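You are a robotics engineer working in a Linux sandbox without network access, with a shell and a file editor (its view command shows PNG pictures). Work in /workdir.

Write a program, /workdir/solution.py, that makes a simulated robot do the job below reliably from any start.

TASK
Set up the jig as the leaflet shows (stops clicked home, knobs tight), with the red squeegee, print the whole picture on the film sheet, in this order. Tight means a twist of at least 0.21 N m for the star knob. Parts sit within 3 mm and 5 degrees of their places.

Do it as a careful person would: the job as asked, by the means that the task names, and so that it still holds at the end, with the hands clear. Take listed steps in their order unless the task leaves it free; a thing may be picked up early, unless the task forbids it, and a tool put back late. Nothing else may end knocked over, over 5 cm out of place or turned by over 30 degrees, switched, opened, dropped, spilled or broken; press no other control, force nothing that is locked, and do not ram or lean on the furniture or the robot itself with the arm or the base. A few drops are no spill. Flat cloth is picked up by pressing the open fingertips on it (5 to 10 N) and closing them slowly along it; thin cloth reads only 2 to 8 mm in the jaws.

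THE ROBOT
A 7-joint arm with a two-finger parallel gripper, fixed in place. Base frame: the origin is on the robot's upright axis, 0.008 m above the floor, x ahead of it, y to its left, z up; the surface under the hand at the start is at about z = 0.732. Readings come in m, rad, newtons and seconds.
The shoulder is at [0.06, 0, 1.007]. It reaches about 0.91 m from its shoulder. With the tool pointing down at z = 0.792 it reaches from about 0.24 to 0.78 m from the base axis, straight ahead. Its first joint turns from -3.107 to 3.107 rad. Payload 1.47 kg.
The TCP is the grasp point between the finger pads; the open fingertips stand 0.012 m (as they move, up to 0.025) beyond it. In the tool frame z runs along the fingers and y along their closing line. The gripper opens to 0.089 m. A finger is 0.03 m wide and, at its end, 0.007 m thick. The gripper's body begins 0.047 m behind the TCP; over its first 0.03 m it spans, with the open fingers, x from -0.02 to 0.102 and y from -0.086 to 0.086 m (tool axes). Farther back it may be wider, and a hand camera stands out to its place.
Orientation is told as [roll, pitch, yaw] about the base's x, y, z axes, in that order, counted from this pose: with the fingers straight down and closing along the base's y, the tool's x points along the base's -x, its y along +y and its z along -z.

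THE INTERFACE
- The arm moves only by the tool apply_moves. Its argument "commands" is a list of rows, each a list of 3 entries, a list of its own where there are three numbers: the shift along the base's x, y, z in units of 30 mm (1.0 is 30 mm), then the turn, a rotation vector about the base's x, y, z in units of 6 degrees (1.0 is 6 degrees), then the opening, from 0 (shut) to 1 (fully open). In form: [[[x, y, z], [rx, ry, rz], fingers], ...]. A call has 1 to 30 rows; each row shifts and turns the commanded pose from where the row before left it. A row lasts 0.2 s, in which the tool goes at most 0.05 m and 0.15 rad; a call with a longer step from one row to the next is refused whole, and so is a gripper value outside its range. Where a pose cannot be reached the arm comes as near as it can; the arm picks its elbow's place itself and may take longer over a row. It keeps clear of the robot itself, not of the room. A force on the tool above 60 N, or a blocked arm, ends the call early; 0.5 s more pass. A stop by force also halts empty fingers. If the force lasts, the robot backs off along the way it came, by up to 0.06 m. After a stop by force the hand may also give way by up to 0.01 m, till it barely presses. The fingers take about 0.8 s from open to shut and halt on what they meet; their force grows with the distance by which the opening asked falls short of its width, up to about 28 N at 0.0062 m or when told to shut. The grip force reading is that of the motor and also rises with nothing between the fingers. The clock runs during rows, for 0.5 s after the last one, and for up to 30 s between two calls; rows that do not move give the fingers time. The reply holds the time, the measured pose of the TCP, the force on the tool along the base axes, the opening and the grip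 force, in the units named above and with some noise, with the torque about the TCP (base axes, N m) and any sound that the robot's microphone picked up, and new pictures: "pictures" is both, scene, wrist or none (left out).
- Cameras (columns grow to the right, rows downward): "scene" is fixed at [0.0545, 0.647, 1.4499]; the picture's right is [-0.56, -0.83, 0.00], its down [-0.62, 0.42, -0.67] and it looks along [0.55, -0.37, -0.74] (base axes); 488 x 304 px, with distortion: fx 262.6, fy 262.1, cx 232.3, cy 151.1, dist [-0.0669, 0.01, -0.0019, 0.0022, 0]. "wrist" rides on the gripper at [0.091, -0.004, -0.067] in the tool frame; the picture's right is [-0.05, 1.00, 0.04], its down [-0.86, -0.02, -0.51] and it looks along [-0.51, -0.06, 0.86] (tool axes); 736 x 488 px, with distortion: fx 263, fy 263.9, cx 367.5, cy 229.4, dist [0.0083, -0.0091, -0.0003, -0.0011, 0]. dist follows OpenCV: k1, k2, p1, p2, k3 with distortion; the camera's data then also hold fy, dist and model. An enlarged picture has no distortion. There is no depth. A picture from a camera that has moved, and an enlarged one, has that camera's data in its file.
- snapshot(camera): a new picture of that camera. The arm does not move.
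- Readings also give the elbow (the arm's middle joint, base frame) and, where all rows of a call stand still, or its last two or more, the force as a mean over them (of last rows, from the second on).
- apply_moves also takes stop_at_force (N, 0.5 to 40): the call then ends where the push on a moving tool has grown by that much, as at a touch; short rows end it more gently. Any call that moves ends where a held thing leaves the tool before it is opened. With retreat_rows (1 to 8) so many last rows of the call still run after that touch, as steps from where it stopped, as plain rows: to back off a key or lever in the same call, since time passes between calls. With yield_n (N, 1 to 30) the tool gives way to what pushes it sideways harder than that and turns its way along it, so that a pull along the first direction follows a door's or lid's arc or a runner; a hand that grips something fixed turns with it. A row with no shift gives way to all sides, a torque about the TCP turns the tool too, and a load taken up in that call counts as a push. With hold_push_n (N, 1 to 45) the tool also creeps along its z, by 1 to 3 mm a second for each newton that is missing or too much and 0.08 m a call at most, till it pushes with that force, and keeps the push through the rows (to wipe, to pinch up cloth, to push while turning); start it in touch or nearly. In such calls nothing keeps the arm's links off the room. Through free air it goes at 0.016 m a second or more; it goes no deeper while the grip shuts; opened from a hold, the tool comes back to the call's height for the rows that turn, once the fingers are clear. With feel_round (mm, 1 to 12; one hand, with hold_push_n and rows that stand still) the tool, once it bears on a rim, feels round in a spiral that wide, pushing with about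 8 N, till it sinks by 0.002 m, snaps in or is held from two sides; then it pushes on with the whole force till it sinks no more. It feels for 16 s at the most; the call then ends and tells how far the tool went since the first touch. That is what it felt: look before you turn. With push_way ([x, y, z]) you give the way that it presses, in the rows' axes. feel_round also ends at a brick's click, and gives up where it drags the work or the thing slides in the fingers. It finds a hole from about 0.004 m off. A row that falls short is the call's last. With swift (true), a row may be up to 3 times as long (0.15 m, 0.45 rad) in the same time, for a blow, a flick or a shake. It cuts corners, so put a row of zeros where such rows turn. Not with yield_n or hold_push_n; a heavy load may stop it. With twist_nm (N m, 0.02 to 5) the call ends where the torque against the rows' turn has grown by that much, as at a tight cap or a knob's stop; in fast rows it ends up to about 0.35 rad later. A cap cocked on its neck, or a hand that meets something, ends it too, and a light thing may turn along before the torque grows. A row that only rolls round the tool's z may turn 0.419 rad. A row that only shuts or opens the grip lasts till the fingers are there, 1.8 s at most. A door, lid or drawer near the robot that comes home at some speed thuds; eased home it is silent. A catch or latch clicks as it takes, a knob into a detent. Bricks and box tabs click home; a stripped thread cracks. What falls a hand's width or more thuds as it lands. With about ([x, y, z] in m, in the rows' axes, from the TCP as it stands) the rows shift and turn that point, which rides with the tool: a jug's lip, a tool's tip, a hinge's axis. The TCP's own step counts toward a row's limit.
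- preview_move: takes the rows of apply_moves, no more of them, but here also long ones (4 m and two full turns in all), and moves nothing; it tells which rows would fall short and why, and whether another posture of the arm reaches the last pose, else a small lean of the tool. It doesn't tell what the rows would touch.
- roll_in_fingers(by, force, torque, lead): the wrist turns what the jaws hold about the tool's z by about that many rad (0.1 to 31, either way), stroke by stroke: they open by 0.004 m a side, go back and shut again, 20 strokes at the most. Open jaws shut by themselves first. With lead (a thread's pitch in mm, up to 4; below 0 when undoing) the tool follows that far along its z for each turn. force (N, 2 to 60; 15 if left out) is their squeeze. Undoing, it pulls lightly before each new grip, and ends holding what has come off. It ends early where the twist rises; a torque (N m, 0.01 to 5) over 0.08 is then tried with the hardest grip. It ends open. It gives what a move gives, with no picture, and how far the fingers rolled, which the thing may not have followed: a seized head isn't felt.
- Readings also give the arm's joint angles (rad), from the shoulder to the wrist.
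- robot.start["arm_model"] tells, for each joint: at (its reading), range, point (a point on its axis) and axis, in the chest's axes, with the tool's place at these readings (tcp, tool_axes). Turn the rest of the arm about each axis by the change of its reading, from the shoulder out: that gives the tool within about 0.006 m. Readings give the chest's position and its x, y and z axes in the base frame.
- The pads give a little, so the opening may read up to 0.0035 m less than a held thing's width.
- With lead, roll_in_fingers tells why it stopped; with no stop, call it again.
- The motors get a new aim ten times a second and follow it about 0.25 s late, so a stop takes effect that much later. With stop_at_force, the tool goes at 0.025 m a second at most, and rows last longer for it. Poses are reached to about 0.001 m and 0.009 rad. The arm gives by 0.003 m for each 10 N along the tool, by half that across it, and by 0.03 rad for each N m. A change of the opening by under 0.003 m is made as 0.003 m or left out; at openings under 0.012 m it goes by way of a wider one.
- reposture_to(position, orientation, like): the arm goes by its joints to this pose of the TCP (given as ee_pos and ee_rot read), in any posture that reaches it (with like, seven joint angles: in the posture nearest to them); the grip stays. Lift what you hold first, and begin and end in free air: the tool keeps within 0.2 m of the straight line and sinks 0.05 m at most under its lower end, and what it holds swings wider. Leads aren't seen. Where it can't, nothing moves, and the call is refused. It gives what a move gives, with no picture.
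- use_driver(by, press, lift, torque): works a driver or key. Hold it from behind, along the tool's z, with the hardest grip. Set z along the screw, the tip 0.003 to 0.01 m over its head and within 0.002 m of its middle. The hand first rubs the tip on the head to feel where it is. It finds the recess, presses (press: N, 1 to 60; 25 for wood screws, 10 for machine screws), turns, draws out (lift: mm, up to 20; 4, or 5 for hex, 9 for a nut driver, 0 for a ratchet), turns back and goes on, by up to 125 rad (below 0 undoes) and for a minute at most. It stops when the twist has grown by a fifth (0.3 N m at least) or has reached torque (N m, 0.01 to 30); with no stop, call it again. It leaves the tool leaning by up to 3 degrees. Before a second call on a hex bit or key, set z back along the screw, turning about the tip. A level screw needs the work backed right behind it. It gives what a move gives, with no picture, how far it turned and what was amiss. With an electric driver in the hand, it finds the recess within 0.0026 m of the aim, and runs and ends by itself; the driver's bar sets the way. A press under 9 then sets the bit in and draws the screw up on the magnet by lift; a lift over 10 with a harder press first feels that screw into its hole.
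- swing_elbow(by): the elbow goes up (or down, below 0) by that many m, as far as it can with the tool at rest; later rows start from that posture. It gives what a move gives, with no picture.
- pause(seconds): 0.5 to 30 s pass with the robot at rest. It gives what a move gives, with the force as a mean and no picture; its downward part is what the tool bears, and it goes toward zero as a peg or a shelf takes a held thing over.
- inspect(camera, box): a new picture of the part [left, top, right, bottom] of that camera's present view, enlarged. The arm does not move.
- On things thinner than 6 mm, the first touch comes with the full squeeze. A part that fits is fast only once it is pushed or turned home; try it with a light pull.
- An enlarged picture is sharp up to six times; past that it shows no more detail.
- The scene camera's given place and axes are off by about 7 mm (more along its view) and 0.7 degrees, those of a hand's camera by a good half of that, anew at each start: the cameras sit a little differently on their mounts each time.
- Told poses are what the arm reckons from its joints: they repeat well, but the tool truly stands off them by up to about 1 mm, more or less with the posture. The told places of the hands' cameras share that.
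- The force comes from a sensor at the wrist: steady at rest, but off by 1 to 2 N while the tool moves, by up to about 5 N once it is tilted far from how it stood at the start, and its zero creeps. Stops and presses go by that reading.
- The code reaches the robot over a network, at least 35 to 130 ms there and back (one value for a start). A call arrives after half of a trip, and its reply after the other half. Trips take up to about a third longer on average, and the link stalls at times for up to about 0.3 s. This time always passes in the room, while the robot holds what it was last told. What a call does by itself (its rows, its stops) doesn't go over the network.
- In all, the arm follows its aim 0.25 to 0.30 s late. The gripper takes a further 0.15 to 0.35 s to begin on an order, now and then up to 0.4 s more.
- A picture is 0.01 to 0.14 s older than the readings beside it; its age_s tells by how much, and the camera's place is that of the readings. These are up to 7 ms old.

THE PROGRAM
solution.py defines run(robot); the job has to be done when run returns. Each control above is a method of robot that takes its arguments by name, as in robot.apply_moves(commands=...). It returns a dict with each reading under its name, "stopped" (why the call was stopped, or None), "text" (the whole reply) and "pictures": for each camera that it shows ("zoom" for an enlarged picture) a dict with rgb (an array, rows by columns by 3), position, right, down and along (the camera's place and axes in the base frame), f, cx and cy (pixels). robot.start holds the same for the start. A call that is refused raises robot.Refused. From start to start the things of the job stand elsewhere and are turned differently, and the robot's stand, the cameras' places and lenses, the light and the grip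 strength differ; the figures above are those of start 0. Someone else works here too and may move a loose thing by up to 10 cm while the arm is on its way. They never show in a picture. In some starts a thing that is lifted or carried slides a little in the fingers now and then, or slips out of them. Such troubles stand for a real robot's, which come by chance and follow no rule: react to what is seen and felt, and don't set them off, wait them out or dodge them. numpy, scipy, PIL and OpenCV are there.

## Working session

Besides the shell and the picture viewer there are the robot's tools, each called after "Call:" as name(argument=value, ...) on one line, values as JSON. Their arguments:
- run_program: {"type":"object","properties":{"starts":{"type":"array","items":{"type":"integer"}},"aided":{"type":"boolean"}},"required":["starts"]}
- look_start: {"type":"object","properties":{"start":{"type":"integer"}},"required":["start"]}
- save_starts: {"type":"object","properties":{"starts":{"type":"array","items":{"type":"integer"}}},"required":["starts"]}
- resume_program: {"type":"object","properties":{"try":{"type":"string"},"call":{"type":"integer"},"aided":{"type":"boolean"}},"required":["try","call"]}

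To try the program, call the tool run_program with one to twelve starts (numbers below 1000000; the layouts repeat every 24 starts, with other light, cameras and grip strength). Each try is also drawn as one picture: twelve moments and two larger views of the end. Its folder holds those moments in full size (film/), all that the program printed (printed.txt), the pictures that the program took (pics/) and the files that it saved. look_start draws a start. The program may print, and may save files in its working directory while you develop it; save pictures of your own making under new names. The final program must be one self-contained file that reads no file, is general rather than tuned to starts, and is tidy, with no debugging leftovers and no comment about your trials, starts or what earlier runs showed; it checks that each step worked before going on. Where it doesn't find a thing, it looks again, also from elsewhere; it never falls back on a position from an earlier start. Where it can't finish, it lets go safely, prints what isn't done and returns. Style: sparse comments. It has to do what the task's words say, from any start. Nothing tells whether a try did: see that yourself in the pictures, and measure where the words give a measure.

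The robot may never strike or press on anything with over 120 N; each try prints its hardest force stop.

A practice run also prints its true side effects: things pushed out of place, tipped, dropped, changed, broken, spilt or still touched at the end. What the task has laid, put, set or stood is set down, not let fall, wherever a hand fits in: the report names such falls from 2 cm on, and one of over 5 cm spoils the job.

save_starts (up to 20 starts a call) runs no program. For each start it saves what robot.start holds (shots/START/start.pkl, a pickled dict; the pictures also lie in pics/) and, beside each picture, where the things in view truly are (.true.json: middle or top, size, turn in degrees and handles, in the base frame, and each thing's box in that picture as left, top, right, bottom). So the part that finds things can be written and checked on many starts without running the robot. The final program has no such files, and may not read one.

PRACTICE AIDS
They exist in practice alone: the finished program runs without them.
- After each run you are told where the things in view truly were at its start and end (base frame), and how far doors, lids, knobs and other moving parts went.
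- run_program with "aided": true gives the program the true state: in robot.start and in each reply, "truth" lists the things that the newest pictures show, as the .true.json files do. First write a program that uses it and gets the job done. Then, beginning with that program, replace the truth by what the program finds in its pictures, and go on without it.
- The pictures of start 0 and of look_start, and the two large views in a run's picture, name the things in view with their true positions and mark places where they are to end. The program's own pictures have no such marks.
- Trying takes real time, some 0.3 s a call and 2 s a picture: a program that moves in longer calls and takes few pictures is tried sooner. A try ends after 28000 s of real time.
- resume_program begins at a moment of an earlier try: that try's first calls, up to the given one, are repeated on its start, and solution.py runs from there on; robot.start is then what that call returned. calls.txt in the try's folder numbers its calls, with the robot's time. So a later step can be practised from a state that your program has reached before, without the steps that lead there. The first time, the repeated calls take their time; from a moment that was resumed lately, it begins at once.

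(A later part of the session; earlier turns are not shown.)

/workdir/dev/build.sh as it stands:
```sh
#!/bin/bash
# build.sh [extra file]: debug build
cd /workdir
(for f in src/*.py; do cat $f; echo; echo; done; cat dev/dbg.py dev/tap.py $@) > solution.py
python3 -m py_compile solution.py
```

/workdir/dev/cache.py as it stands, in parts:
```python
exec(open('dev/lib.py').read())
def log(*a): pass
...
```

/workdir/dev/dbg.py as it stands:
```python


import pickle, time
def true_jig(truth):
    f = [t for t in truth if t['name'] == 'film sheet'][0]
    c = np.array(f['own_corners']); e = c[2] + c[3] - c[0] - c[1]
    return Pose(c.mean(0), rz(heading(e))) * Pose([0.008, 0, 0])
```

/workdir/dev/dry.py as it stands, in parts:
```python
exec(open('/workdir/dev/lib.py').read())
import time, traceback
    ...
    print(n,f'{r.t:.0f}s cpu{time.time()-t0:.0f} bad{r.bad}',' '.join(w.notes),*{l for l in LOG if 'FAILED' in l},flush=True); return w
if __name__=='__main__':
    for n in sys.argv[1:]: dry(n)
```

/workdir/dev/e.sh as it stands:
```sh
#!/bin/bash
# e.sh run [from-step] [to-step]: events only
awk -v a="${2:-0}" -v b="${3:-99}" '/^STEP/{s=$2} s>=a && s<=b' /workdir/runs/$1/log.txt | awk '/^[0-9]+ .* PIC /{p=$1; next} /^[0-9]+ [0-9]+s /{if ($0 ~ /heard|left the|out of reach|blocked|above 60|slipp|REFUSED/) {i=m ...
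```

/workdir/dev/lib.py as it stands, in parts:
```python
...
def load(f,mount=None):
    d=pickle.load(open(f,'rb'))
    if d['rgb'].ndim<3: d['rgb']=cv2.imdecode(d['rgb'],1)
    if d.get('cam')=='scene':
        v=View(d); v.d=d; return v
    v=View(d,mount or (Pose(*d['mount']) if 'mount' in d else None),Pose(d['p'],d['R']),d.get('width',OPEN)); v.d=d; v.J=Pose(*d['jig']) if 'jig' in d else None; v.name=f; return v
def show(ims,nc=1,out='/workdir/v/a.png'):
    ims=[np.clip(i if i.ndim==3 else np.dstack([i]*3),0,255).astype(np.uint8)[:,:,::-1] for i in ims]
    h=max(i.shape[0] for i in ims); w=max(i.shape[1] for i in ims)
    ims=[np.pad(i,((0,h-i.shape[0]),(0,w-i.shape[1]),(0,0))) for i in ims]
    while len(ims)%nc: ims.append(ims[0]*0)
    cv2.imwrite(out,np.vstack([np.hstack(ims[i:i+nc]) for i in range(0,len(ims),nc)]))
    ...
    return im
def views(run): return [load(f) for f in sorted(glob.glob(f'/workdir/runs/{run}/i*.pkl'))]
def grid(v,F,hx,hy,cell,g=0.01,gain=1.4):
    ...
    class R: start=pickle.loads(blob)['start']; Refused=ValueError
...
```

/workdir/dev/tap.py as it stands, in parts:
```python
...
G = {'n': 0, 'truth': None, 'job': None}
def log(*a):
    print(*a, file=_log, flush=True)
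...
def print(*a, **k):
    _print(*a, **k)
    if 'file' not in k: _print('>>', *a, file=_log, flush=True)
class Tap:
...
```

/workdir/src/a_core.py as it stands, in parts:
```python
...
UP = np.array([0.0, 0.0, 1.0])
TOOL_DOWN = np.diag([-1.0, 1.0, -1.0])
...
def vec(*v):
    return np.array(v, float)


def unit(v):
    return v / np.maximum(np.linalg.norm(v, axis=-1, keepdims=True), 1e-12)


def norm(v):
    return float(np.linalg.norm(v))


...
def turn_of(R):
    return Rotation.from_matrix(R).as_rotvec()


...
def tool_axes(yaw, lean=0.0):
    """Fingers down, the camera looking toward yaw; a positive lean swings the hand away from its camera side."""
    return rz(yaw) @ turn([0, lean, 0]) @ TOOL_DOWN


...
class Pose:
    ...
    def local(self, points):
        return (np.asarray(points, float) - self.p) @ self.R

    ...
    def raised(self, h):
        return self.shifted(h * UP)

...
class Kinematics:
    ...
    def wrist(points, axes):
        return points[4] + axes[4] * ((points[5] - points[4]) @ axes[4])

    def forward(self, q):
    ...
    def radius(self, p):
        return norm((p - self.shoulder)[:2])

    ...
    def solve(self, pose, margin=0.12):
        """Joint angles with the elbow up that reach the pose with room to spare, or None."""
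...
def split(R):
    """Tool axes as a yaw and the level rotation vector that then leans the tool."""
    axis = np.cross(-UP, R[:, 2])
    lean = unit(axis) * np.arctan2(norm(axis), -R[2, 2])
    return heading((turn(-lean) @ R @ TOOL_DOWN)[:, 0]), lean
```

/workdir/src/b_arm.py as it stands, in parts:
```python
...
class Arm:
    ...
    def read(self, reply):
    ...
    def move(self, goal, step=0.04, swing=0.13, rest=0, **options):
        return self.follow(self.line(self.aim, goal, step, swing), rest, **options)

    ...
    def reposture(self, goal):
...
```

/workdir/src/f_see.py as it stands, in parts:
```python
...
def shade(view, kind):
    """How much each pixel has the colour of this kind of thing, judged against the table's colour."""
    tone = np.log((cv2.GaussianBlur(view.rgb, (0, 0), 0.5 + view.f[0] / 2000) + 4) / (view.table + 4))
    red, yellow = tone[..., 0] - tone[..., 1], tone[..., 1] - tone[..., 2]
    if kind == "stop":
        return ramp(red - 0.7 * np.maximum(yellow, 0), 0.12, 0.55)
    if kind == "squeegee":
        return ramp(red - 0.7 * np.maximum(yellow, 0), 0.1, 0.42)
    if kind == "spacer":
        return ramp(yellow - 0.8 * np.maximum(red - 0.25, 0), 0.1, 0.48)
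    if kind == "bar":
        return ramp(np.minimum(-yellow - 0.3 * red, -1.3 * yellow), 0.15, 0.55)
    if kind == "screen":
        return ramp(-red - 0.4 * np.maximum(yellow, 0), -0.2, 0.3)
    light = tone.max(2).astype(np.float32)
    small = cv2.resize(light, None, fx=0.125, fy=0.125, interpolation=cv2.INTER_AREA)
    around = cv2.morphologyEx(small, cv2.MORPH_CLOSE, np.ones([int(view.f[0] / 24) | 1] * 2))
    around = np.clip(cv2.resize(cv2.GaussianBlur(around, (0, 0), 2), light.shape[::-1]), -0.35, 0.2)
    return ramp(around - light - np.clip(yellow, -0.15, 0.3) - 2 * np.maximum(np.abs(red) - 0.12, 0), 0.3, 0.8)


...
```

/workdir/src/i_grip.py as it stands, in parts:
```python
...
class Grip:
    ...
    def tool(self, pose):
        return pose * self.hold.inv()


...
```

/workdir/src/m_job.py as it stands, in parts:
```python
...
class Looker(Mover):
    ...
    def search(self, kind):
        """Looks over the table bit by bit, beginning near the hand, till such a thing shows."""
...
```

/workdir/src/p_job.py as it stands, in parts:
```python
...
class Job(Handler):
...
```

View /workdir/v/a.png

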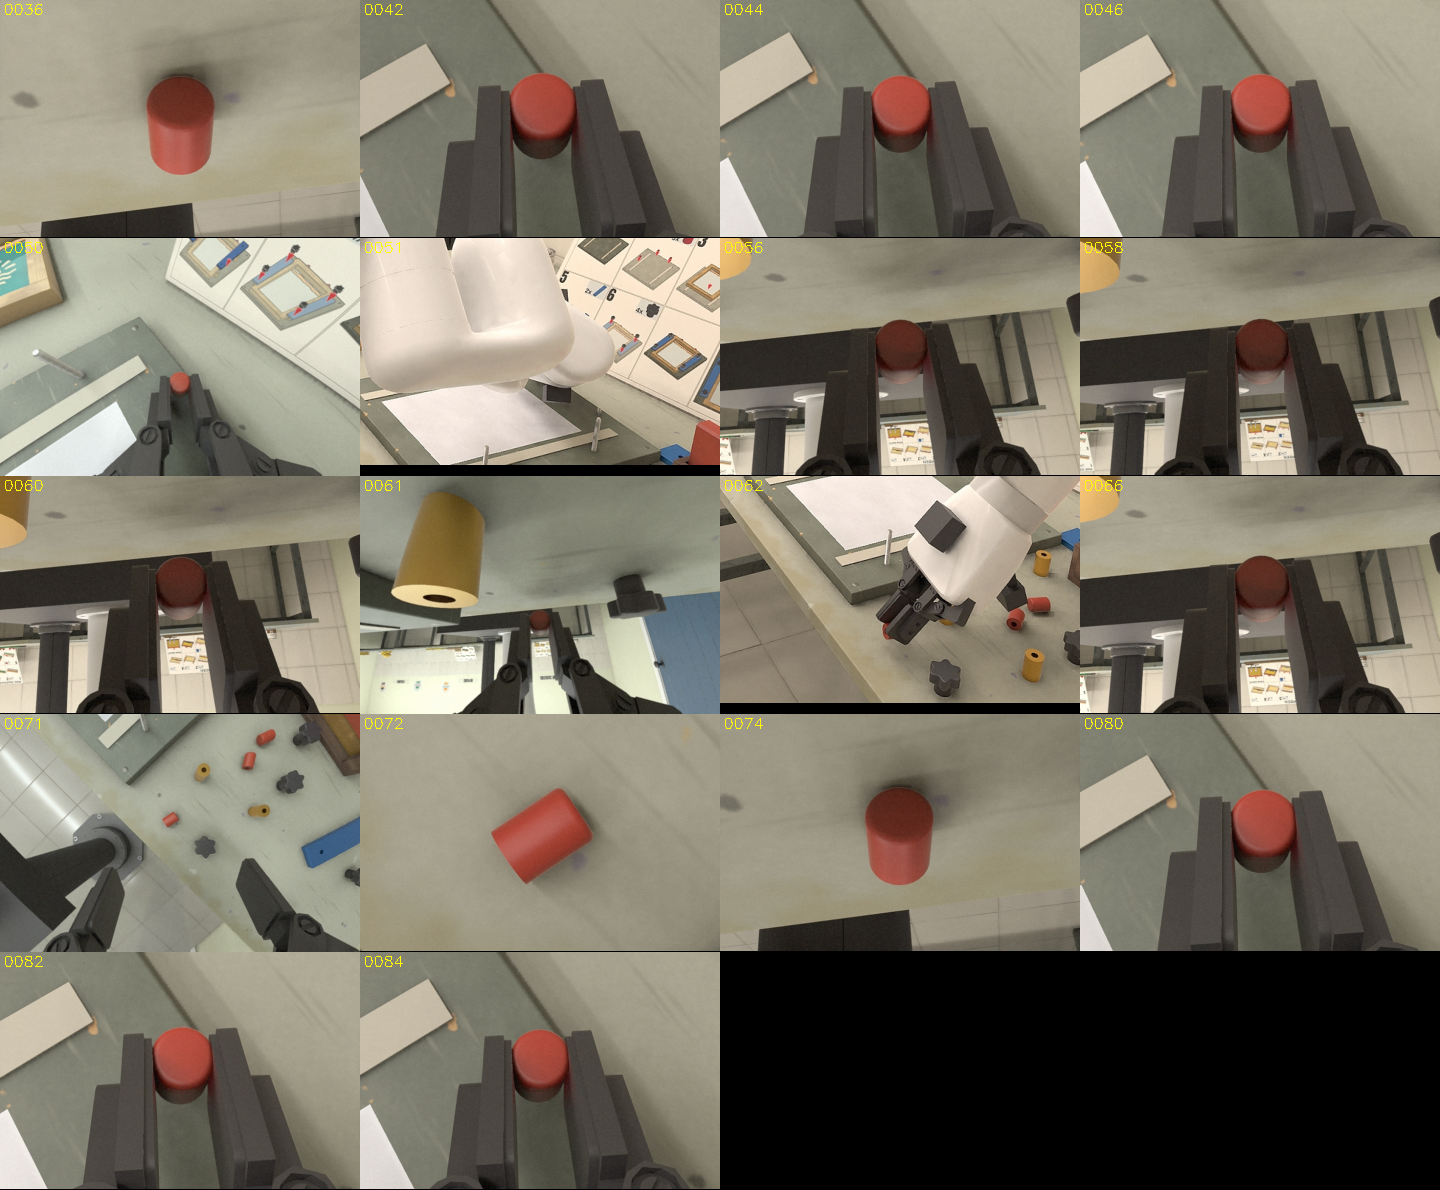

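```bash
cd /workdir && cat > dev/slides.py <<'EOF'
exec(open('dev/lib.py').read())
import re
def calls(run):
    out=[]
    for l in open(f'runs/{run}/log.txt'):
        m=re.match(r'(\d+) (\d+)s (\S+) .*? p \[(.*?)\] r \[(.*?)\] F \[(.*?)\] T \[(.*?)\] w(\S+) g(\S+)',l)
        if m: out.append(dict(n=int(m[1]),t=int(m[2]),who=m[3],p=vec(*m[4].split())/1000,r=vec(*m[5].split(',')),F=vec(*m[6].split()),T=vec(*m[7].split()),w=float(m[8]),g=float(m[9]),line=l))
    return out
def head(f):
    d=pickle.load(open(f,'rb')); return d
if __name__=='__main__':
  for run in sys.argv[1:]:
    C=calls(run); P={int(f[-8:-4]):f for f in glob.glob(f'runs/{run}/i*.pkl')}; o=[]
    for i,c in enumerate(C):
        if not(c['who'].endswith('take/jaws') and c['g']>10 and c['w']>5): continue
        d=head(P[max(n for n in P if n<c['n'])]); J=Pose(*d['jig']); tool=Pose(J(c['p']),Rotation.from_euler('xyz',c['r']).as_matrix()@TOOL_DOWN)
        kind=c['who'].split('/')[0].split('_')[1].replace('picture','squeegee'); T=[t for t in d['truth'] if t['name'].endswith(kind)]
        if not T: continue
        t0=min(T,key=lambda t:norm(t['centre']-tool.p)); h0=tool.local(t0['centre']); s=''
        end=next((x for x in C[i+1:] if x['g']<10 or x['w']<c['w']-5),C[-1])
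        last=np.zeros(3)
        for n in sorted(P):
            if c['n']<n<end['n']:
                e=head(P[n]); T=[t for t in e['truth'] if t['name'].endswith(kind)]
                if not T or any('slip_on' in x['who'] for x in C if c['n']<x['n']<n): continue
                tl=Pose(e['p'],e['R']); t=min(T,key=lambda t:norm(t['centre']-tl(h0))); dd=(tl.local(t['centre'])-h0)*1000
                if norm((dd-last)[::2])>0.9: s+=f" [{n}: {dd.round(1)} tilt{t['tilt']} down{(-tl.R[2]).round(1)}]"; last=dd
        if 'left the' in end['line']: s+=f" DROP@{end['n']} z{end['p'][2]*1000:.0f} {end['t']-c['t']}s"
        o.append(kind[:2]+s)
    print(run,re.sub(r'\[ +','[',re.sub(' +',' ',' '.join(o))))
EOF
python3 dev/slides.py 022_start{0,1,2,3,4,5,6,7,8,9,10,11}
```

```text
022_start0 st [44: [-0.7 -0.1 -0.9] tilt0 down[0.6 0. 0.8]] st st st sc [123: [-0.7 -1.6 1.6] tilt1 down[-0. 0. 1.]] sp DROP@138 z93 2s sp sp sp sp [196: [-0.6 1. 0.7] tilt90 down[-0. -0. 1.]] sp [212: [-0.8 0.1 0.7] tilt90 down[-0. -0. 1.]] sp sp DROP@242 z53 1s sp sp [274: [-1.3 0.9 0.9] tilt90 down[-0. -0. 1.]] sp [290: [-0.5 0.2 1.1] tilt175 down[0.6 0. 0.8]] kn [336: [0.6 0.3 -0.7] tilt15 down[0.3 -0. 1. ]] kn [357: [-0.3 -0.2 -0.9] tilt0 down[-0. 0. 1.]]
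022_start1 st st [80: [-0.9 1.7 0.3] tilt2 down[-0.9 -0. 0.5]] [90: [-0.4 1.2 -0.8] tilt92 down[0.6 -0. 0.8]] st DROP@106 z72 6s st DROP@121 z101 6s st st [155: [1. 0.5 -0.2] tilt2 down[0.5 -0. 0.8]] st st [195: [-0.6 -0.8 0.7] tilt4 down[0.6 0. 0.8]] st [231: [0.2 1.5 -1.1] tilt109 down[0.3 0. 1. ]] st st [259: [0.2 1.7 0.9] tilt1 down[-0.9 -0. 0.5]] [273: [0.4 1.2 -0.2] tilt98 down[0.6 0. 0.8]] [281: [-0.1 1.1 0.7] tilt94 down[0.6 0. 0.8]] st st [314: [-0. 0.4 1.3] tilt0 down[-0.9 0. 0.5]] st
022_start2 st [42: [0.8 0.4 -0.5] tilt0 down[-0.9 -0. 0.5]] st [70: [1.1 -0.3 -0.1] tilt90 down[0.2 -0. 1. ]] st st sc [138: [1.1 -1.6 0. ] tilt0 down[0. -0. 1.]] sp sp sp sp sp [242: [-0.5 0.5 0.8] tilt0 down[-0. -0. 1.]]
022_start3 st st [58: [-1.2 -0.3 -1.6] tilt6 down[0.6 -0. 0.8]] st st st [112: [0.7 0.3 0.6] tilt1 down[0.6 0. 0.8]] st [145: [1.8 -0. -0.2] tilt105 down[0.3 -0. 1. ]] st st
022_start4 st st DROP@54 z47 9s st [73: [-0.7 0.8 -0.6] tilt3 down[-0.8 0. 0.5]] st st [135: [-1.1 1.2 1. ] tilt2 down[-0.9 0. 0.5]] [137: [-0.8 1.7 0. ] tilt4 down[-0.8 0. 0.6]] st [190: [-0.6 -1.1 -1.5] tilt1 down[0.6 -0. 0.8]] st [211: [-1.5 1. 0.4] tilt0 down[0.6 -0. 0.8]] st st st sc [281: [-0.4 -0.3 7.5] tilt0 down[0. 0. 1.]] sc [301: [0.4 -0.4 1.7] tilt1 down[-0. -0. 1.]] [303: [-0.6 -0.7 8.3] tilt0 down[-0. 0. 1.]] [311: [-0.1 -1.1 9.1] tilt1 down[-0. -0. 1.]] sc [324: [0.4 -1.2 2. ] tilt1 down[-0. -0. 1.]] sp sp [358: [-0.1 -0. 0.9] tilt4 down[-0.1 -0. 1. ]] sp sp [384: [-0.3 0.7 3.1] tilt0 down[0. -0. 1.]] sp [410: [-0.7 -1.3 0.6] tilt3 down[-0.1 -0. 1. ]] sp sp [458: [-1.5 0. 1.4] tilt0 down[0. 0. 1.]] sp
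022_start5 st [40: [23.6 -319.6 19.4] tilt90 down[0. 0. 1.]] [42: [25.3 -320.3 2.5] tilt90 down[0.3 -0. 1. ]] st st [84: [-0.6 -0.1 -0.7] tilt6 down[0.4 -0. 0.9]] st st [120: [0.6 -0.8 0.7] tilt2 down[0.5 0. 0.8]]
022_start6 st [42: [0.1 -0.6 -4.2] tilt95 down[0. 0. 1.]] st [58: [0.1 0.5 1. ] tilt3 down[0.5 0. 0.8]] st st st st st [172: [-0. 0. 1.] tilt3 down[0.5 -0. 0.8]] st st
022_start7 st st [71: [0.6 1.6 -0.8] tilt89 down[-0. -0. 1.]] st [86: [-1.8 0.1 -1.2] tilt2 down[0.5 0. 0.9]] [87: [-1.3 0.2 -0.4] tilt2 down[0.5 0. 0.9]] [91: [0.3 -0.4 -0.9] tilt89 down[-0.8 -0. 0.5]] [93: [-0.3 -0.4 -0.2] tilt83 down[-0.8 0. 0.6]] st st
022_start8 st [45: [-0.5 0.6 0.9] tilt3 down[0.6 -0. 0.8]] st st st sc [135: [1. -1.6 0.6] tilt0 down[0. -0. 1.]] sp sp sp sp [196: [0.5 0.3 0.9] tilt0 down[-0. -0. 1.]] ba [212: [0.2 0.4 0.9] tilt0 down[-0. -0. 1.]] ba kn kn
022_start9 st st st st st
022_start10 st st st [95: [0.8 0. 0.6] tilt2 down[0.6 -0. 0.8]] st st sc sp sp sp sp sp [262: [0.4 1.4 -1. ] tilt5 down[-0.1 0. 1. ]] [272: [-0. 1. -0.2] tilt18 down[-0.3 0. 1. ]] sp [285: [-0.6 1.1 -0.7] tilt0 down[-0. -0. 1.]] [287: [0.1 0.8 -0.2] tilt7 down[-0.1 -0. 1. ]] sp
022_start11 st st [107: [-0.4 -0.5 -0.9] tilt87 down[0.5 0. 0.9]] st st
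```

```bash
cd /workdir && cat > dev/c.sh <<'EOF'
#!/bin/bash
# c.sh run from to [cols]: calls and notes in that range
awk -v a=$2 -v b=$3 '/^[0-9]+ /{n=$1} n>=a && n<=b' /workdir/runs/$1/log.txt | grep -v -E ' PIC |^STATE' | sed -E -e 's/the force on the tool changed by as much as was asked.*/FORCE/; s/mean force[^]]*\]//; s/  */ /g; s/\[ /[/g; s/ \]/]/g; s/command=/n/; s/ push_wa=\[0, 0, -1\]//; s/TRUE-off/T/; s/([0-9]\.[0-9]{4})[0-9]+/\1/g; s/^([0-9]+ [0-9]+s) [a-z_]+\//\1 /' | if [ -z "$Q" ]; then sed -E 's/ r \[[^]]*\]//; s/ q \[[^]]*\]//; s/ T \[[^]]*\] w/ w/'; else cat; fi | cut -c1-${4:-220}
EOF
chmod +x dev/c.sh; dev/c.sh 022_start6 92 112; echo; dev/c.sh 022_start9 152 168; echo; dev/c.sh 022_start8 244 262
```

```text
fit stop 0.98 [-0.2 -0.4 0.] [0. 0. -0.006] T jig [0.1 0.1 1.3] tilt 88
93 223s take/travel n21 p [263.3 160.5 55.4] F [-0.6 -0.2 0.3] w30.4 g0.2 
fit stop 0.98 [0.4 0.2 0.] [0. 0. 0.] T jig [-0.3 -0.1 1.3] tilt 88
95 225s take n2 p [263.7 161.5 45.7] F [-0.5 -0.1 0.3] w30.4 g0.0
96 227s take n9 stop_at=6 p [263.4 161.2 11.1] F [-0.8 -0.3 1.9] w29.9 g0.1
97 228s take/jaws n1 p [263.8 160.9 11.4] F [-0.7 -0.2 2.9] w16.1 g28.3 
98 235s carry/travel n30 p [172.2 -50.4 55.5] F [0.5 -0.1 0.1] w16.1 g28.1
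99 236s carry/travel n3 p [173. -50.2 50.3] F [0.3 -0.4 0.2] w16.1 g27.6 
100 237s carry/travel n2 p [171.2 -48.8 50.2] F [0.4 -0.2 0.1] w16.1 g28.5
fit stop 0.92 [0.5 0.3 0.3] [-0.001 0.002 0.] T tool [0.6 0.4 -0.4] tilt 2
slid 0.0006 T tool [0.9 0.4 -1.] tilt 2
102 240s slip_on n7 stop_at=4 p [171.1 -50. 30.4] F [0.2 -1. 1.] w16.1 g27.5 stopped in row 7: FORCE
slip_on -0.0002
103 241s release/jaws n1 p [171.1 -49.4 30.3] F [0.8 -0.4 0.6] w25.5 g0.1 
104 243s release/rise n6 p [171.2 -49.2 75.7] F [0.5 0. 0.2] w25.5 g0.0 
105 246s press/travel n12 p [137.4 -59.3 62.8] F [-0.1 -0.3 0.1] w0.0 g22.7 
106 247s press/jaws n1 p [137.5 -59.2 62.8] F [0. -0.3 0.2] w0.0 g22.7 
107 250s press n15 stop_at=8 p [138.1 -59.4 48.2] F [-0.6 -0.3 1.2] w0.0 g21.7 stopped in row 12: FORCE
108 251s press/rise n3 p [137.5 -59.3 58.1] F [0. -0.4 -0.1] w0.0 g22.6 
stop pressed 0.0028 []
109 253s press/travel n3 p [137.1 -60.1 63.] F [-0.4 -0.2 0.] w0.0 g22.2 
110 254s press/jaws n1 p [137. -60.1 62.9] F [-0.2 -0.3 0.2] w0.0 g22.8 
111 257s press n18 stop_at=22 p [137.1 -60. 48.1] F [-0.7 -0.2 1.9] w0.0 g22.0 stopped in row 15: FORCE
112 259s press/rise n3 p [137.1 -60. 57.6] F [0.1 -0.3 0.1] w0.0 g22.9 
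stop pressed 0.0027 []

152 334s carry/travel n2 p [-9.4 139.1 50.9] F [0.2 -0.6 0.1] w15.8 g27.9
fit stop 0.89 [1.9 -3.9 -0.8] [0.033 0.016 0.] T tool [3.9 0.3 -3.4] tilt 1
slid 0.0048 T tool [0.7 0.3 -0.4] tilt 1
154 336s carry/travel n7 p [-11.6 143. 50.9] F [0.7 -1. 0.6] w15.8 g28.6 
fit stop 0.87 [0.4 -0.9 0.3] [-0.01 -0.005 -0.] T tool [4.4 -0.3 -3.8] tilt 2
slid 0.0011 T tool [3.5 -0.3 -3.5] tilt 2
156 338s slip_on n7 stop_at=4 p [-11.2 142.9 37.8] F [0.6 -1.2 0.4] w15.8 g27.8 stopped in row 5: FORCE
157 345s slip_on/push n3 hold_pu=6 feel_ro=4 p [-12. 142.3 30.5] F [1.1 -0.3 0.6] w15.8 g27.7 the tool went since the first touch: [-0.0007, -0.0007, -0.0071] stopped in row 3: it sank and bears again, or is held from tw
slip_on 6.0450e-05
158 346s release/jaws n1 p [-12.1 142.2 30.4] F [0.3 -1.2 0.2] w25.2 g0.1 
159 348s release/rise n6 p [-11.8 143.1 75.6] F [1.2 -0.9 -0.2] w25.2 g0.0 
160 351s press/travel n11 p [-0.3 107.7 62.6] F [0.2 -0.6 -0.2] w0.0 g21.7 
161 352s press/jaws n1 p [-0.4 107.7 62.6] F [0.3 -0.7 -0.2] w0.0 g22.4 
162 354s press n15 stop_at=8 p [0.4 106. 49.7] F [0.6 -1.9 0.5] w0.0 g22.2 stopped in row 10: FORCE
163 356s press/rise n3 p [0.4 107.3 59.5] F [0.2 -0.4 0.1] w0.0 g21.8 
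stop pressed 0.0043 []
164 357s press/travel n3 p [0.1 108.9 63.1] F [0.1 -0.1 0.6] w0.0 g21.9 
165 358s press/jaws n1 p [0. 108.9 63.] F [0.3 -0.3 0.3] w0.0 g22.3 
166 361s press n18 stop_at=22 p [3.1 109. 53.1] F [0.3 0. 0.2] w0.0 g22.4 stopped in row 12: FORCE
167 362s press/rise n3 p [3.8 108.6 62.7] F [0.2 -0.4 0.2] w0.0 g22.3 
stop pressed 0.0077 []
FAILED fit_stop the stop did not click home

244 586s slip_on n7 stop_at=4 p [89. 129.3 83.7] F [0.6 0.4 1.3] w29.2 g27.8 stopped in row 5: FORCE
245 594s slip_on/push n3 hold_pu=6 feel_ro=4 p [91.6 129.8 77.7] F [0.1 0.6 1.6] w29.2 g27.4 the tool went since the first touch: [0.0018, 0.0026, -0.006] stopped in row 3: it sank and bears again, or is held from two si
246 601s slip_on/push n3 hold_pu=12 feel_ro=7 p [90.3 129.8 77.6] F [0. 0.3 1.1] w29.2 g27.3 the tool went since the first touch: [-0.0013, -0.001, -0.0001] stopped in row 3: it sank and bears again, or is held from two 
slip_on 0.0032
247 602s release/jaws n1 p [90.3 130. 77.6] F [0. 0.6 0.8] w37.5 g0.0 
248 604s release/rise n6 p [90.2 130.5 122.3] F [0.3 0.3 0.5] w37.5 g0.1 
fit knob 0.03 [0.6 0.9 0.] [0. 0. 0.198] T jig [-69. -111.8 -37.] tilt 90
FAILED set_knob the knob is not where it was
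252 605s jaws n1 p [90.2 130.5 122.2] F [0.1 0.6 0.6] w37.5 g0.1 
253 606s rise n3 p [90.2 130.5 122.2] F [0.3 0.4 0.5] w37.5 g0.1 
254 610s find/look_down/hover/travel n12 p [169.3 -49.4 103.6] F [0.1 0.3 1.] w88.3 g0.1 
fit knob 0.97 [-0.1 -0.3 0.] [0. 0. -0.001] T jig [-0.3 0.1 -0.] tilt 0
257 623s take/travel n9 p [225.4 -55. 62.3] F [0.1 0.2 0.6] w42.9 g0.0 
fit knob 0.75 [-0. -0.3 0.] [0. 0. -0.001] T jig [-0. 0.3 -0.] tilt 0
259 625s take n2 p [225.2 -55.2 52.1] F [0.6 0.4 0.1] w42.9 g0.1
260 627s take n9 stop_at=6 p [225.2 -55.5 17.5] F [0.3 -0. 0.8] w42.9 g0.1
261 629s take/jaws n1 p [225.2 -55.4 17.8] F [0.2 0.1 0.2] w29.2 g27.7 
262 634s carry/travel n21 p [85.8 127.3 96.3] F [0.2 0.2 0.3] w29.2 g28.0 
```

```bash
cd /workdir && cat > dev/pp.py <<'EOF'
exec(open('/workdir/dev/lib.py').read())
# pp.py runno ncols width start:n,n-m ...
W=int(sys.argv[3]); out=[]
for a in sys.argv[4:]:
    s,ns=a.split(':')
    for f in sorted(glob.glob(f'/workdir/runs/{int(sys.argv[1]):03d}_start{s}/i*.pkl')):
        n=int(f[-8:-4])
        if any(int(x.split('-')[0])<=n<=int(x.split('-')[-1]) for x in ns.split(',')):
            im=load(f).rgb; im=cv2.resize(im,(W,int(W*im.shape[0]/im.shape[1])),interpolation=cv2.INTER_AREA); im=255*(im/255)**0.75
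            im=np.ascontiguousarray(im.astype(np.uint8)); cv2.putText(im,f'{s}:{n}',(3,14),0,0.5,(255,255,0),1); out.append(im)
show(out,int(sys.argv[2]))
EOF
python3 dev/pp.py 22 4 360 8:244-251,266-273 2:160 4:394 3:203 5:51,135 7:35 8:60 10:37
```

```text
(no output)
```

View /workdir/v/a.png

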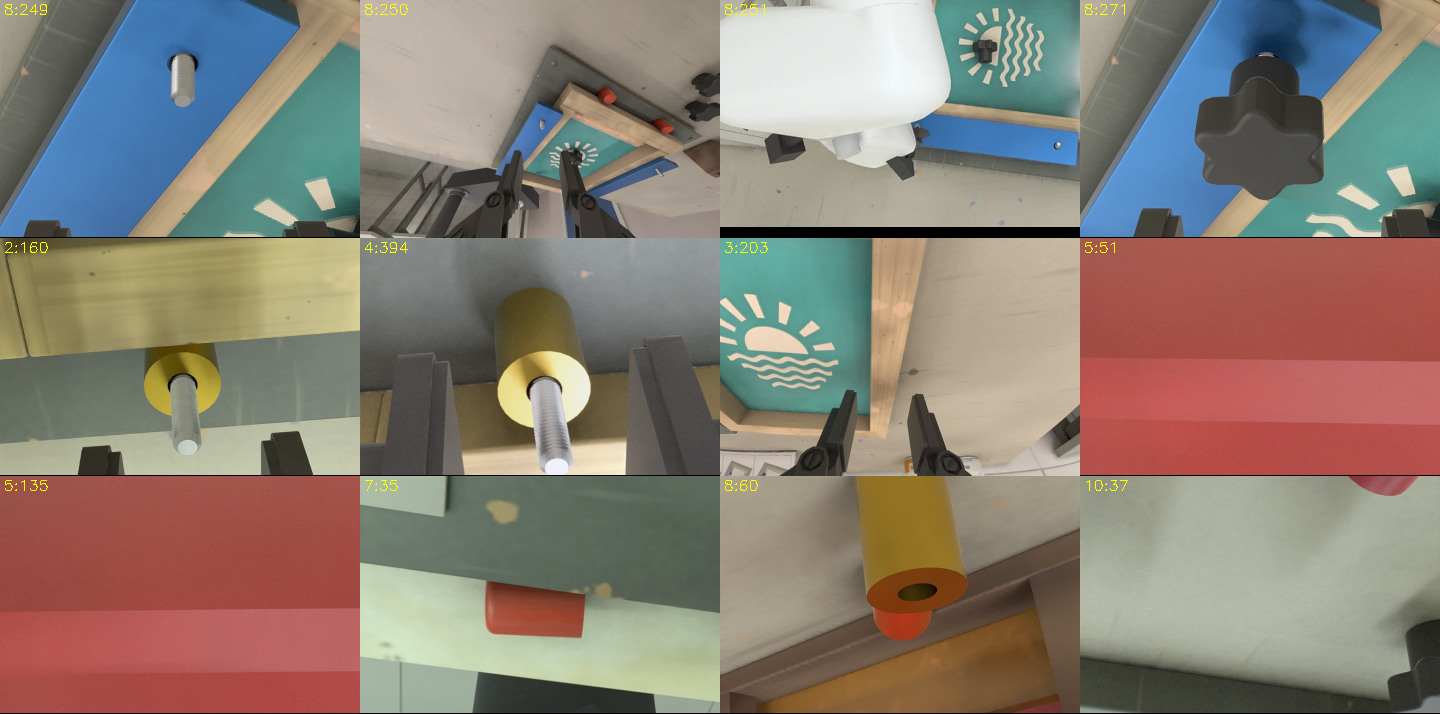

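```bash
cd /workdir && Q=1 dev/c.sh 022_start4 272 283 250; dev/e.sh 022_start4 4 4 | tail -14; echo; for s in 0 8; do dev/e.sh 022_start$s 9 11 | grep -v new; done; echo; Q=1 dev/c.sh 022_start11 40 46 330; Q=1 dev/c.sh 022_start7 50 54 330
```

```text
fit screen 1.0 [0. 0. 0.] [0. 0. 0.] T jig [1.1 -0.1 1.7] tilt 0
273 611s take/travel n15 p [-2.5 270.3 55.6] r [-0.002, -0.004, -2.775] F [-0.1 0. 0.7] T [0.01 -0.02 0.01] w39.7 g0.0 q [1.6 0.7 -0.1 1.6 0.1 0.9 1.1] 
fit screen 0.74 [-0.7 1.2 0.] [0. 0. -0.003] T jig [0.6 -1.4 1.7] tilt 0
275 612s take n2 p [-3.2 272. 45.1] r [-0.002, -0.004, -2.775] F [-0.2 0.1 0.4] T [-0.02 -0.04 0.01] w39.7 g0.1 q [1.6 0.7 -0.1 1.6 0.1 0.9 1.1]
276 615s take n9 stop_at=6 p [-2.6 271.9 10.] r [-0.002, -0.004, -2.775] F [0.1 -0.2 0.6] T [0.02 0.01 0.02] w39.7 g0.1 q [1.6 0.8 -0.1 1.6 0.1 0.8 1.1]
277 616s take/jaws n1 p [-2.5 271.9 10.4] r [-0.002, -0.004, -2.775] F [-0.2 -0.6 1.3] T [0.15 -0.11 -0.02] w24.8 g28.3 q [1.6 0.7 -0.1 1.6 0.1 0.8 1.1] 
278 622s carry/travel n26 p [-2.8 -105.6 85.2] r [-0.001, -0.012, -2.267] F [0.2 -0.2 -2.2] T [-0.27 0.03 0.01] w24.8 g28.1 q [1. 0.3 -0.2 2.1 0.1 0.8 -0.1] 
fit screen 0.43 [1. 1.2 0.3] [-0.005 0.004 0.] T tool [0.3 0. -0.5] tilt 1
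slid 0.0020 T tool [1.8 0. -0.8] tilt 1
280 626s lay_screen n16 stop_at=7 p [-2.6 -105.5 37.4] r [-0.007, -0.009, -2.267] F [-0.2 -0.3 -1.2] T [-0.04 -0.18 0.] w24.8 g27.0 q [1. 0.4 -0.1 2.1 0.1 0.7 -0.1] stopped in row 16: FORCE
screen down 0.0059
FAILED lay_screen the screen does not lie flat
283 628s jaws n1 p [-2.5 -105.5 37.7] r [-0.007, -0.009, -2.267] F [-0.2 -0.4 -1.5] T [-0.09 -0.13 0.02] w24.8 g28.3 q [1. 0.4 -0.1 2.1 0.1 0.7 -0.1] 
slid 0.0023 T tool [2. 0.3 -0.7] tilt 1
screen down 0.0062
301 FAILED lay_screen the screen does not lie flat
309 fit screen 0.53 [0.4 0.1 -7.7] [-0.004 0.011 -0. ] T tool [0.7 -0.7 -1.1] tilt 1
slid 0.0093 T tool [1.1 -0.7 6.6] tilt 1
311 fit screen 0.52 [0.7 0.2 0.4] [-0. 0. 0.] T tool [0.3 -0.5 -0.6] tilt 1
slid 0.0008 T tool [1.1 -0.5 -1. ] tilt 1
screen 0.5259 [(0.4686), (0.0308)] [(1.0), (1.0)]
317 fit screen 1.0 [-0. 0.1 0. ] [0. 0. 0.] T jig [1.7 0.4 1.7] tilt 0
319 fit screen 0.87 [-0.4 1.1 0. ] [0. 0. -0.003] T jig [1.1 -0.6 1.7] tilt 0
324 fit screen 0.43 [0.8 1. -0. ] [-0.004 0.004 -0. ] T tool [0.6 -0.3 -0.3] tilt 1
slid 0.0016 T tool [1.8 -0.3 -0.2] tilt 1
screen down -0.0008
330 fit screen 0.99 [-0.4 0.7 0. ] [0. 0. 0.001] T jig [1.2 0.1 0.7] tilt 0

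 STEP 9 bar 1
298 fit bar 0.98 [-0. 0. 0.] [0. 0. 0.] 
300 fit bar 0.99 [0.4 -0.2 0. ] [0. 0. -0.001] 
306 fit bar 0.85 [-1.3 -0.1 0.8] [-0. 0.001 0. ] 
slid 0.0015 
slip_on -0.0010
310 fit bar 0.97 [0.8 0.3 0. ] [0. 0. -0.001] 
310 STEP 10 bar 2
313 fit bar 0.98 [-0. -0. 0.] [0. 0. 0.] 
315 fit bar 0.98 [0.3 -0.4 0. ] [0. 0. -0.001] 
320 fit bar 0.82 [-0.5 -0. 1.4] [-0.001 0.007 -0. ] 
slid 0.0022 
slip_on -0.0007
324 fit bar 0.95 [-0.9 -0.3 0. ] [0. 0. 0.005] T jig [0.1 0.6 -0.5] tilt 0
324 STEP 11 knob 1
327 fit knob 0.98 [-0.1 -0.2 0. ] [0. 0. 0.001] T jig [-0.3 0.4 0. ] tilt 0
329 fit knob 0.76 [0.3 -0. 0. ] [0. 0. -0.001] T jig [-0.5 0.4 0. ] tilt 0
334 fit knob 0.8 [0.6 0.4 1.7] [0.152 -0.22 -0.001] T tool [-0.4 -0. 1.5] tilt 0
slid 0.0063 T tool [0.3 -0. -0.1] tilt 0
336 fit knob 0.81 [-0.5 -0.3 0.1] [0.001 -0.002 0. ] T tool [0.8 -0.3 0.8] tilt 15
slid 0.0006 T tool [0.2 -0.3 0.9] tilt 15
slip_on 0.0029
342 fit knob 0.03 [0.6 3.4 0. ] [0. 0. -0.298] T jig [-95.6 -180.9 -38. ] tilt 180
342 FAILED set_knob the knob is not where it was
349 fit knob 0.98 [-0.2 -0.1 0. ] [0. 0. -0.004] T jig [0.7 0.1 0. ] tilt 0
351 fit knob 0.71 [-0.5 0.3 0. ] [0. 0. 0.001] T jig [1.2 -0.3 0. ] tilt 0
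357 fit knob 0.7 [0.5 0. 1.6] [0.02 -0.25 -0.001] T tool [0.4 0.4 0.7] tilt 0
slid 0.0061 T tool [0.8 0.4 -0.9] tilt 0
359 fit knob 0.77 [-0.6 -0. 0.1] [0. -0. 0.] T tool [1. 0.3 1.3] tilt 14
slid 0.0005 T tool [0.4 0.3 1.3] tilt 14
slip_on 0.0020
365 fit knob 0.76 [1.2 -0.9 0. ] [0. 0. -0.083] T jig [-1.5 0.4 -1. ] tilt 0
 STEP 9 bar 1
204 fit bar 0.98 [-0. -0. 0.] [0. 0. 0.] T jig [-0.3 0.3 0.5] tilt 0
206 fit bar 0.9 [0.5 -0.1 0. ] [0. 0. -0.] T jig [-0.7 0.8 0.5] tilt 0
212 fit bar 0.97 [0. 0. 0.4] [-0.005 0.005 0. ] T tool [-0.5 0.5 0.8] tilt 0
slid 0.0011 T tool [-0.5 0.5 0.4] tilt 0
slip_on -0.0009
216 fit bar 0.96 [0.4 1.2 0. ] [0. 0. -0.001] T jig [-0.5 0.4 -0.5] tilt 0
216 STEP 10 bar 2
219 fit bar 0.98 [-0. 0.1 0. ] [0. 0. 0.] T jig [-0. 0.4 0.5] tilt 0
221 fit bar 0.95 [0.1 -0.1 0. ] [0. 0. -0.] T jig [-0.1 0.6 0.5] tilt 0
226 fit bar 0.97 [0.1 0.2 1.3] [-0.006 0.006 -0. ] T tool [-0.5 -0.5 1.1] tilt 0
slid 0.0022 T tool [-0.3 -0.5 -0.2] tilt 0
slip_on -0.0009
230 fit bar 0.97 [0.7 0.2 0. ] [0. 0. 0.002] T jig [-1.2 0.8 -0.5] tilt 0
230 STEP 11 knob 1
233 fit knob 0.94 [0. -0.2 0. ] [0. 0. -0.] T jig [-0. 0.5 -0. ] tilt 0
235 fit knob 0.75 [0.7 0.3 0. ] [0. 0. -0.] T jig [-0.8 0.8 -0. ] tilt 0
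241 fit knob 0.79 [0.4 1.4 2.5] [0.251 -0.065 0.001] T tool [-1.1 0.1 2.5] tilt 0
slid 0.0068 T tool [0.4 0.1 0. ] tilt 0
243 fit knob 0.78 [0.1 0.4 0.5] [-0.004 0.001 0. ] T tool [-1. -0.6 2.8] tilt 15
slid 0.0007 T tool [-0.8 -0.6 2.2] tilt 15
slip_on 0.0032
249 fit knob 0.03 [0.6 0.9 0. ] [0. 0. 0.198] T jig [-69. -111.8 -37. ] tilt 90
249 FAILED set_knob the knob is not where it was
256 fit knob 0.97 [-0.1 -0.3 0. ] [0. 0. -0.001] T jig [-0.3 0.1 -0. ] tilt 0
258 fit knob 0.75 [-0. -0.3 0. ] [0. 0. -0.001] T jig [-0. 0.3 -0. ] tilt 0
263 fit knob 0.77 [0.3 1.1 2.7] [0.252 -0.065 0. ] T tool [-1.4 -0.1 2.2] tilt 0
slid 0.0070 T tool [-0.2 -0.1 -0.5] tilt 0
265 fit knob 0.79 [-0. -0.1 -0.2] [0.002 -0. -0. ] T tool [-0.2 -0.2 2.6] tilt 15
slid 0.0002 T tool [-0.3 -0.2 2.7] tilt 15
slip_on 0.0031
271 fit knob 0.77 [0.8 0.7 0. ] [0. 0. 0.031] T jig [-1.3 -0.5 -1. ] tilt 0

40 112s take/jaws n1 p [-175.8 -204. 10.8] r [-0.002, 0.869, -1.988] F [-0.3 0.7 0.5] T [-0.06 -0.01 -0.18] w16.1 g28.0 q [-0.2 0. 0.2 2.9 1.8 0.8 -2.9] 
41 118s carry/travel n30 p [61.2 -68.4 55.7] r [0.41, -0.197, -1.234] F [-0.8 0.5 0.1] T [-0.03 -0.08 0.] w16.1 g27.7 q [0.3 1.1 1.2 1.8 1.6 -1.4 -3.1] out of reach, approached as far as the arm can: row 21 (row 21: joint 7 at its end (1 is at the shoulder); short by 0.019 m and 0.087 rad)
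42 119s carry/travel n6 p [59.2 -68.9 74.2] r [0.417, -0.196, -1.244] F [-0.3 0.2 0.1] T [0.01 -0.02 -0.02] w16.1 g28.2 q [0.3 1.1 1.2 1.8 1.6 -1.4 -3.1] out of reach, approached as far as the arm can: row 1 (row 1: joint 7 at its end (1 is at the shoulder); short by 0.02 m and 0.017 rad)
43 fit_stop/carry/travel/reposture reposture_to REFUSED it found no way there; nothing moved
FAILED fit_stop no posture reaches that place
46 120s jaws n1 p [59.3 -68.9 74.1] r [0.417, -0.196, -1.244] F [-0.6 0.4 -0.1] T [-0.02 -0.06 -0.01] w16.1 g27.8 q [0.3 1.1 1.2 1.8 1.6 -1.4 -3.1] 
50 134s carry/travel n30 p [149.6 31.5 70.7] r [-0.032, -0.693, 2.407] F [0.4 0.3 -0.6] T [0.02 0.06 0.04] w15.9 g28.2 q [3.1 -1.6 -1.6 1.3 -0.9 1.2 1.9] out of reach, approached as far as the arm can: row 29 (row 29: joint 1 at its end (1 is at the shoulder); short by 0.008 m and 0.035 rad)
51 136s carry/travel n6 p [149.7 30.7 129.3] r [-0.032, -0.69, 2.4] F [0.1 0.4 -0.7] T [0.02 0.03 0.01] w15.9 g28.3 q [3.1 -1.5 -1.6 1.3 -0.9 1.3 1.9] out of reach, approached as far as the arm can: row 2 (row 2: joint 1 at its end (1 is at the shoulder); short by 0.012 m and 0.0 rad)
52 fit_stop/carry/travel/reposture reposture_to REFUSED it found no way there; nothing moved
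FAILED fit_stop no posture reaches that place
```

```bash
cd /workdir && cat > dev/post.py <<'EOF'
__name__='x'; exec(open('dev/slides.py').read())
def posture(run,a=0,b=9999,quiet=False):
    st=pickle.load(open(f'runs/{run}/s1.state','rb')); K=Kinematics(st['start']); J=Pose(*st['jig']); out=[]
    for c in calls(run):
        if c['n']<14 or not a<=c['n']<=b or 'travel' not in c['who']: continue
        q=vec(*re.search(r' q \[(.*?)\]',c['line'])[1].split()); tool=Pose(J(c['p']),Rotation.from_euler('xyz',c['r']).as_matrix()@TOOL_DOWN); n=K.solve(tool,-1)
        _,P,A=K.forward(q); w=K.wrist(P,A); ax=unit(w-K.shoulder); e=P[3]-K.shoulder; e=unit(e-ax*(e@ax)); up=unit(UP-ax*ax[2]); sw=np.arctan2(np.cross(up,e)@ax,up@e)
        if not quiet: print(c['n'],c['who'][-28:],'wristr %.2f'%K.radius(w),q,'nom',n if n is None else n.round(1),'swivel %.2f'%sw)
        out.append((sw,q[2],q[4]))
    return np.array(out)
if len(sys.argv)==4: posture(sys.argv[1],int(sys.argv[2]),int(sys.argv[3]))
else:
    for r in sorted(glob.glob(f'runs/{sys.argv[1]}_*')): o=posture(r[5:],quiet=True); print(r,np.percentile(abs(o),[50,90,100],0).T.round(1).tolist())
EOF
python3 dev/post.py 022_start7 0 50; python3 dev/post.py 022_start11 20 42; python3 dev/post.py 022; python3 -c "
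import pickle;d=pickle.load(open('/workdir/runs/022_start0/s1.state','rb'))['start']['arm_model'];print(d['range'])"
```

```text
15 urvey/look_down/hover/travel wristr 0.45 [ 0.8  0.3  0.7  1.9 -0.4  0.6  0.2] nom [ 1.4  0.3  0.   1.9 -0.   0.5  0. ] swivel 0.20
17 urvey/look_down/hover/travel wristr 0.52 [ 0.4  0.5  0.3  1.6 -0.3  0.6  0.2] nom [ 0.7  0.5  0.   1.6 -0.   0.6  0. ] swivel 0.15
19 urvey/look_down/hover/travel wristr 0.58 [ 0.2  0.7  0.2  1.2 -0.2  0.8  0.1] nom [ 0.3  0.7  0.   1.2 -0.   0.7  0. ] swivel 0.13
21 urvey/look_down/hover/travel wristr 0.38 [-0.1  0.   0.1  2.2 -0.   0.4  0. ] nom [ 0.   0.   0.   2.2  0.   0.5 -0. ] swivel -0.00
23 urvey/look_down/hover/travel wristr 0.16 [ 0.2 -0.8  0.2  2.9  0.3  0.6 -0.2] nom [ 0.4 -0.8  0.   2.9  0.   0.6 -0. ] swivel -0.18
25 survey/press/travel wristr 0.27 [ 0.3 -0.1  0.6  2.7  0.1  0.5  0. ] nom [ 0.9 -0.1  0.   2.7 -0.   0.5  0.1] swivel -0.06
29 /find/look_down/hover/travel wristr 0.25 [ 0.6 -0.3  0.2  2.7  0.7  0.8 -2.1] nom [ 0.8 -0.3  0.   2.7  0.7  0.8 -2.1] swivel -0.06
32 t_stop/find/find_hole/travel wristr 0.29 [ 0.5 -0.2  0.8  2.6  0.   0.8 -1.1] nom [ 1.3 -0.1  0.   2.5 -0.1  0.8 -1. ] swivel -0.15
34 t_stop/make_room/take/travel wristr 0.32 [0.4 0.  0.7 2.5 0.  0.9 0.2] nom [1.1 0.  0.  2.5 0.1 0.9 0.1] swivel -0.00
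40 /find/look_down/hover/travel wristr 0.29 [ 0.1 -0.1 -0.2  2.6  0.6  0.8 -2. ] nom [-0.1 -0.1  0.   2.6  0.7  0.8 -2. ] swivel 0.02
43 t_stop/find/find_hole/travel wristr 0.25 [ 0.2 -0.3  0.1  2.7 -0.   0.6 -2.8] nom [ 0.3 -0.3  0.   2.7 -0.1  0.6 -2.8] swivel -0.03
45 fit_stop/take/travel wristr 0.17 [ 2.  -1.  -1.9  3.   0.3 -1.1 -1.1] nom [-0.   0.4  0.   3.  -0.4 -1.1 -0.1] swivel 1.03
50 fit_stop/carry/travel wristr 0.58 [ 3.1 -1.6 -1.6  1.3 -0.9  1.2  1.9] nom [0.7 0.8 0.  1.4 0.8 1.2 1. ] swivel 1.57
20 urvey/look_down/hover/travel wristr 0.53 [-2.  -0.7  2.1  1.5  0.9  0.9 -0.5] nom [0.4 0.5 0.  1.6 0.  0.7 0. ] swivel -0.63
22 urvey/look_down/hover/travel wristr 0.32 [-1.1 -0.5  1.1  2.4  0.8  0.7 -0.6] nom [ 0.1 -0.2  0.   2.4  0.   0.5 -0. ] swivel -0.50
24 urvey/look_down/hover/travel wristr 0.23 [-0.5 -0.6  0.4  2.6  0.7  1.4 -2.1] nom [ 0.1 -0.6  0.   2.6  0.5  1.2 -1.8] swivel -0.29
26 survey/press/travel wristr 0.27 [ 0.2 -0.1  0.9  2.7  0.2  0.5 -3. ] nom [ 1.1 -0.1  0.   2.7  0.   0.5 -2.9] swivel -0.08
27 survey/press/travel wristr 0.27 [ 0.2 -0.1  0.9  2.7  0.2  0.5 -3.1] nom [ 1.1 -0.1  0.   2.7  0.   0.5 -2.9] swivel -0.08
31 /find/look_down/hover/travel wristr 0.22 [-0.3 -0.4  0.3  2.8  0.7  1.  -2.1] nom [ 0.  -0.4  0.   2.8  0.6  0.9 -2. ] swivel -0.12
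34 t_stop/find/find_hole/travel wristr 0.31 [-0.7 -0.2  1.1  2.5  0.3  0.9 -0.2] nom [ 0.4 -0.1  0.   2.5  0.   0.9  0. ] swivel -0.19
36 fit_stop/take/travel wristr 0.18 [-0.2 -0.3  0.2  3.   1.6  0.8 -2.6] nom [-0.  -0.3  0.   3.   1.6  0.8 -2.6] swivel -0.06
41 fit_stop/carry/travel wristr 0.50 [ 0.3  1.1  1.2  1.8  1.6 -1.4 -3.1] nom [ 0.9  0.3  0.   2.2 -0.8  0.5 -0.3] swivel 0.98
42 fit_stop/carry/travel wristr 0.50 [ 0.3  1.1  1.2  1.8  1.6 -1.4 -3.1] nom [ 0.9  0.2  0.   2.2 -0.8  0.5 -0.3] swivel 0.98
runs/022_start0 [[0.2, 0.7, 1.3], [0.5, 1.9, 2.2], [0.4, 0.8, 1.3]]
runs/022_start1 [[0.8, 1.2, 1.4], [1.7, 2.2, 2.4], [0.8, 1.8, 2.7]]
runs/022_start10 [[0.2, 0.5, 0.6], [0.5, 0.9, 1.2], [0.4, 0.7, 1.2]]
runs/022_start11 [[0.5, 1.5, 2.1], [1.0, 2.2, 2.5], [0.7, 1.8, 2.2]]
runs/022_start2 [[0.2, 0.4, 1.1], [0.4, 0.9, 1.1], [0.3, 0.6, 1.1]]
runs/022_start3 [[0.4, 0.7, 0.8], [0.7, 1.0, 2.0], [0.4, 1.0, 1.3]]
runs/022_start4 [[0.2, 0.6, 1.2], [0.3, 0.8, 1.1], [0.2, 0.5, 2.2]]
runs/022_start5 [[0.6, 1.2, 1.2], [2.1, 2.6, 2.7], [0.8, 1.2, 1.7]]
runs/022_start6 [[0.3, 1.5, 1.6], [0.7, 2.2, 2.3], [0.4, 0.7, 1.1]]
runs/022_start7 [[1.2, 1.5, 1.6], [1.6, 2.0, 2.0], [1.0, 2.9, 3.1]]
runs/022_start8 [[0.1, 0.6, 1.1], [0.4, 0.9, 1.9], [0.3, 0.8, 1.2]]
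runs/022_start9 [[0.4, 1.5, 2.1], [1.1, 2.3, 3.0], [0.7, 1.4, 1.9]]
[[-3.05433, 3.05433], [-2.02458, 2.05949], [-3.05433, 3.05433], [-0.05236, 3.15905], [-3.05433, 3.05433], [-1.65806, 3.10669], [-3.05433, 3.05433]]
```

```bash
cd /workdir && cat > dev/x2.py <<'EOF'
Work = Job
def run(robot):
    G['job'] = w = Job(Tap(robot)); arm = w.arm; rng = np.random.default_rng(1)
    P = [Pose([.45,0,1.05],tool_axes(np.pi)), Pose([.45,0.01,1.05],tool_axes(np.pi)), Pose([.45,0.01,1.05],tool_axes(np.pi+2.5)), Pose([.45,0.01,1.05],tool_axes(np.pi-2.5)),
         Pose([.3,0.4,1.05],tool_axes(np.pi)), Pose([.4,-0.4,1.05],tool_axes(np.pi)), Pose([.1,0.6,1.05],tool_axes(np.pi))]
    while len(P) < 18:
        p = Pose([rng.uniform(.3,.55), rng.uniform(-.4,.3), 1.03], tool_axes(rng.uniform(-3.14,3.14), rng.choice([-.52,1.0])))
        if w.kin.solve(p) is not None: P.append(p)
    for p in P:
        q0, t0, c0 = arm.joints, arm.reply['time_s'], time.time(); q = w.kin.solve(p, 0); a = arm.pose
        path = np.array([w.kin.forward(q0 + s * (q - q0))[0].p for s in np.linspace(0, 1, 20)]); u = unit(p.p - a.p)
        try: arm.reposture(p)
        except Failed as e: log('X refused')
        log('X dq', (q - q0).round(1), 'dev %.2f sink %.2f' % (np.linalg.norm(np.cross(path - a.p, u), axis=1).max(), min(a.p[2], p.p[2]) - path[:, 2].min()), 'dt %.1f real %.1f' % (arm.reply['time_s'] - t0, time.time() - c0), 'qerr %.2f' % abs(arm.joints - q).max(), ((arm.pose.p - p.p) * 1000).round(1), '%.3f' % norm(turn_of(arm.pose.R @ p.R.T)))
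        if norm(arm.pose.p - p.p) < .01:
            arm.aim = p; arm.move(p.raised(-0.03), rest=2); log('X   then', ((arm.pose.p - arm.aim.p) * 1000).round(1), '%.3f' % norm(turn_of(arm.pose.R @ p.R.T)))
EOF
dev/build.sh dev/x2.py
```

```text
(no output)
```

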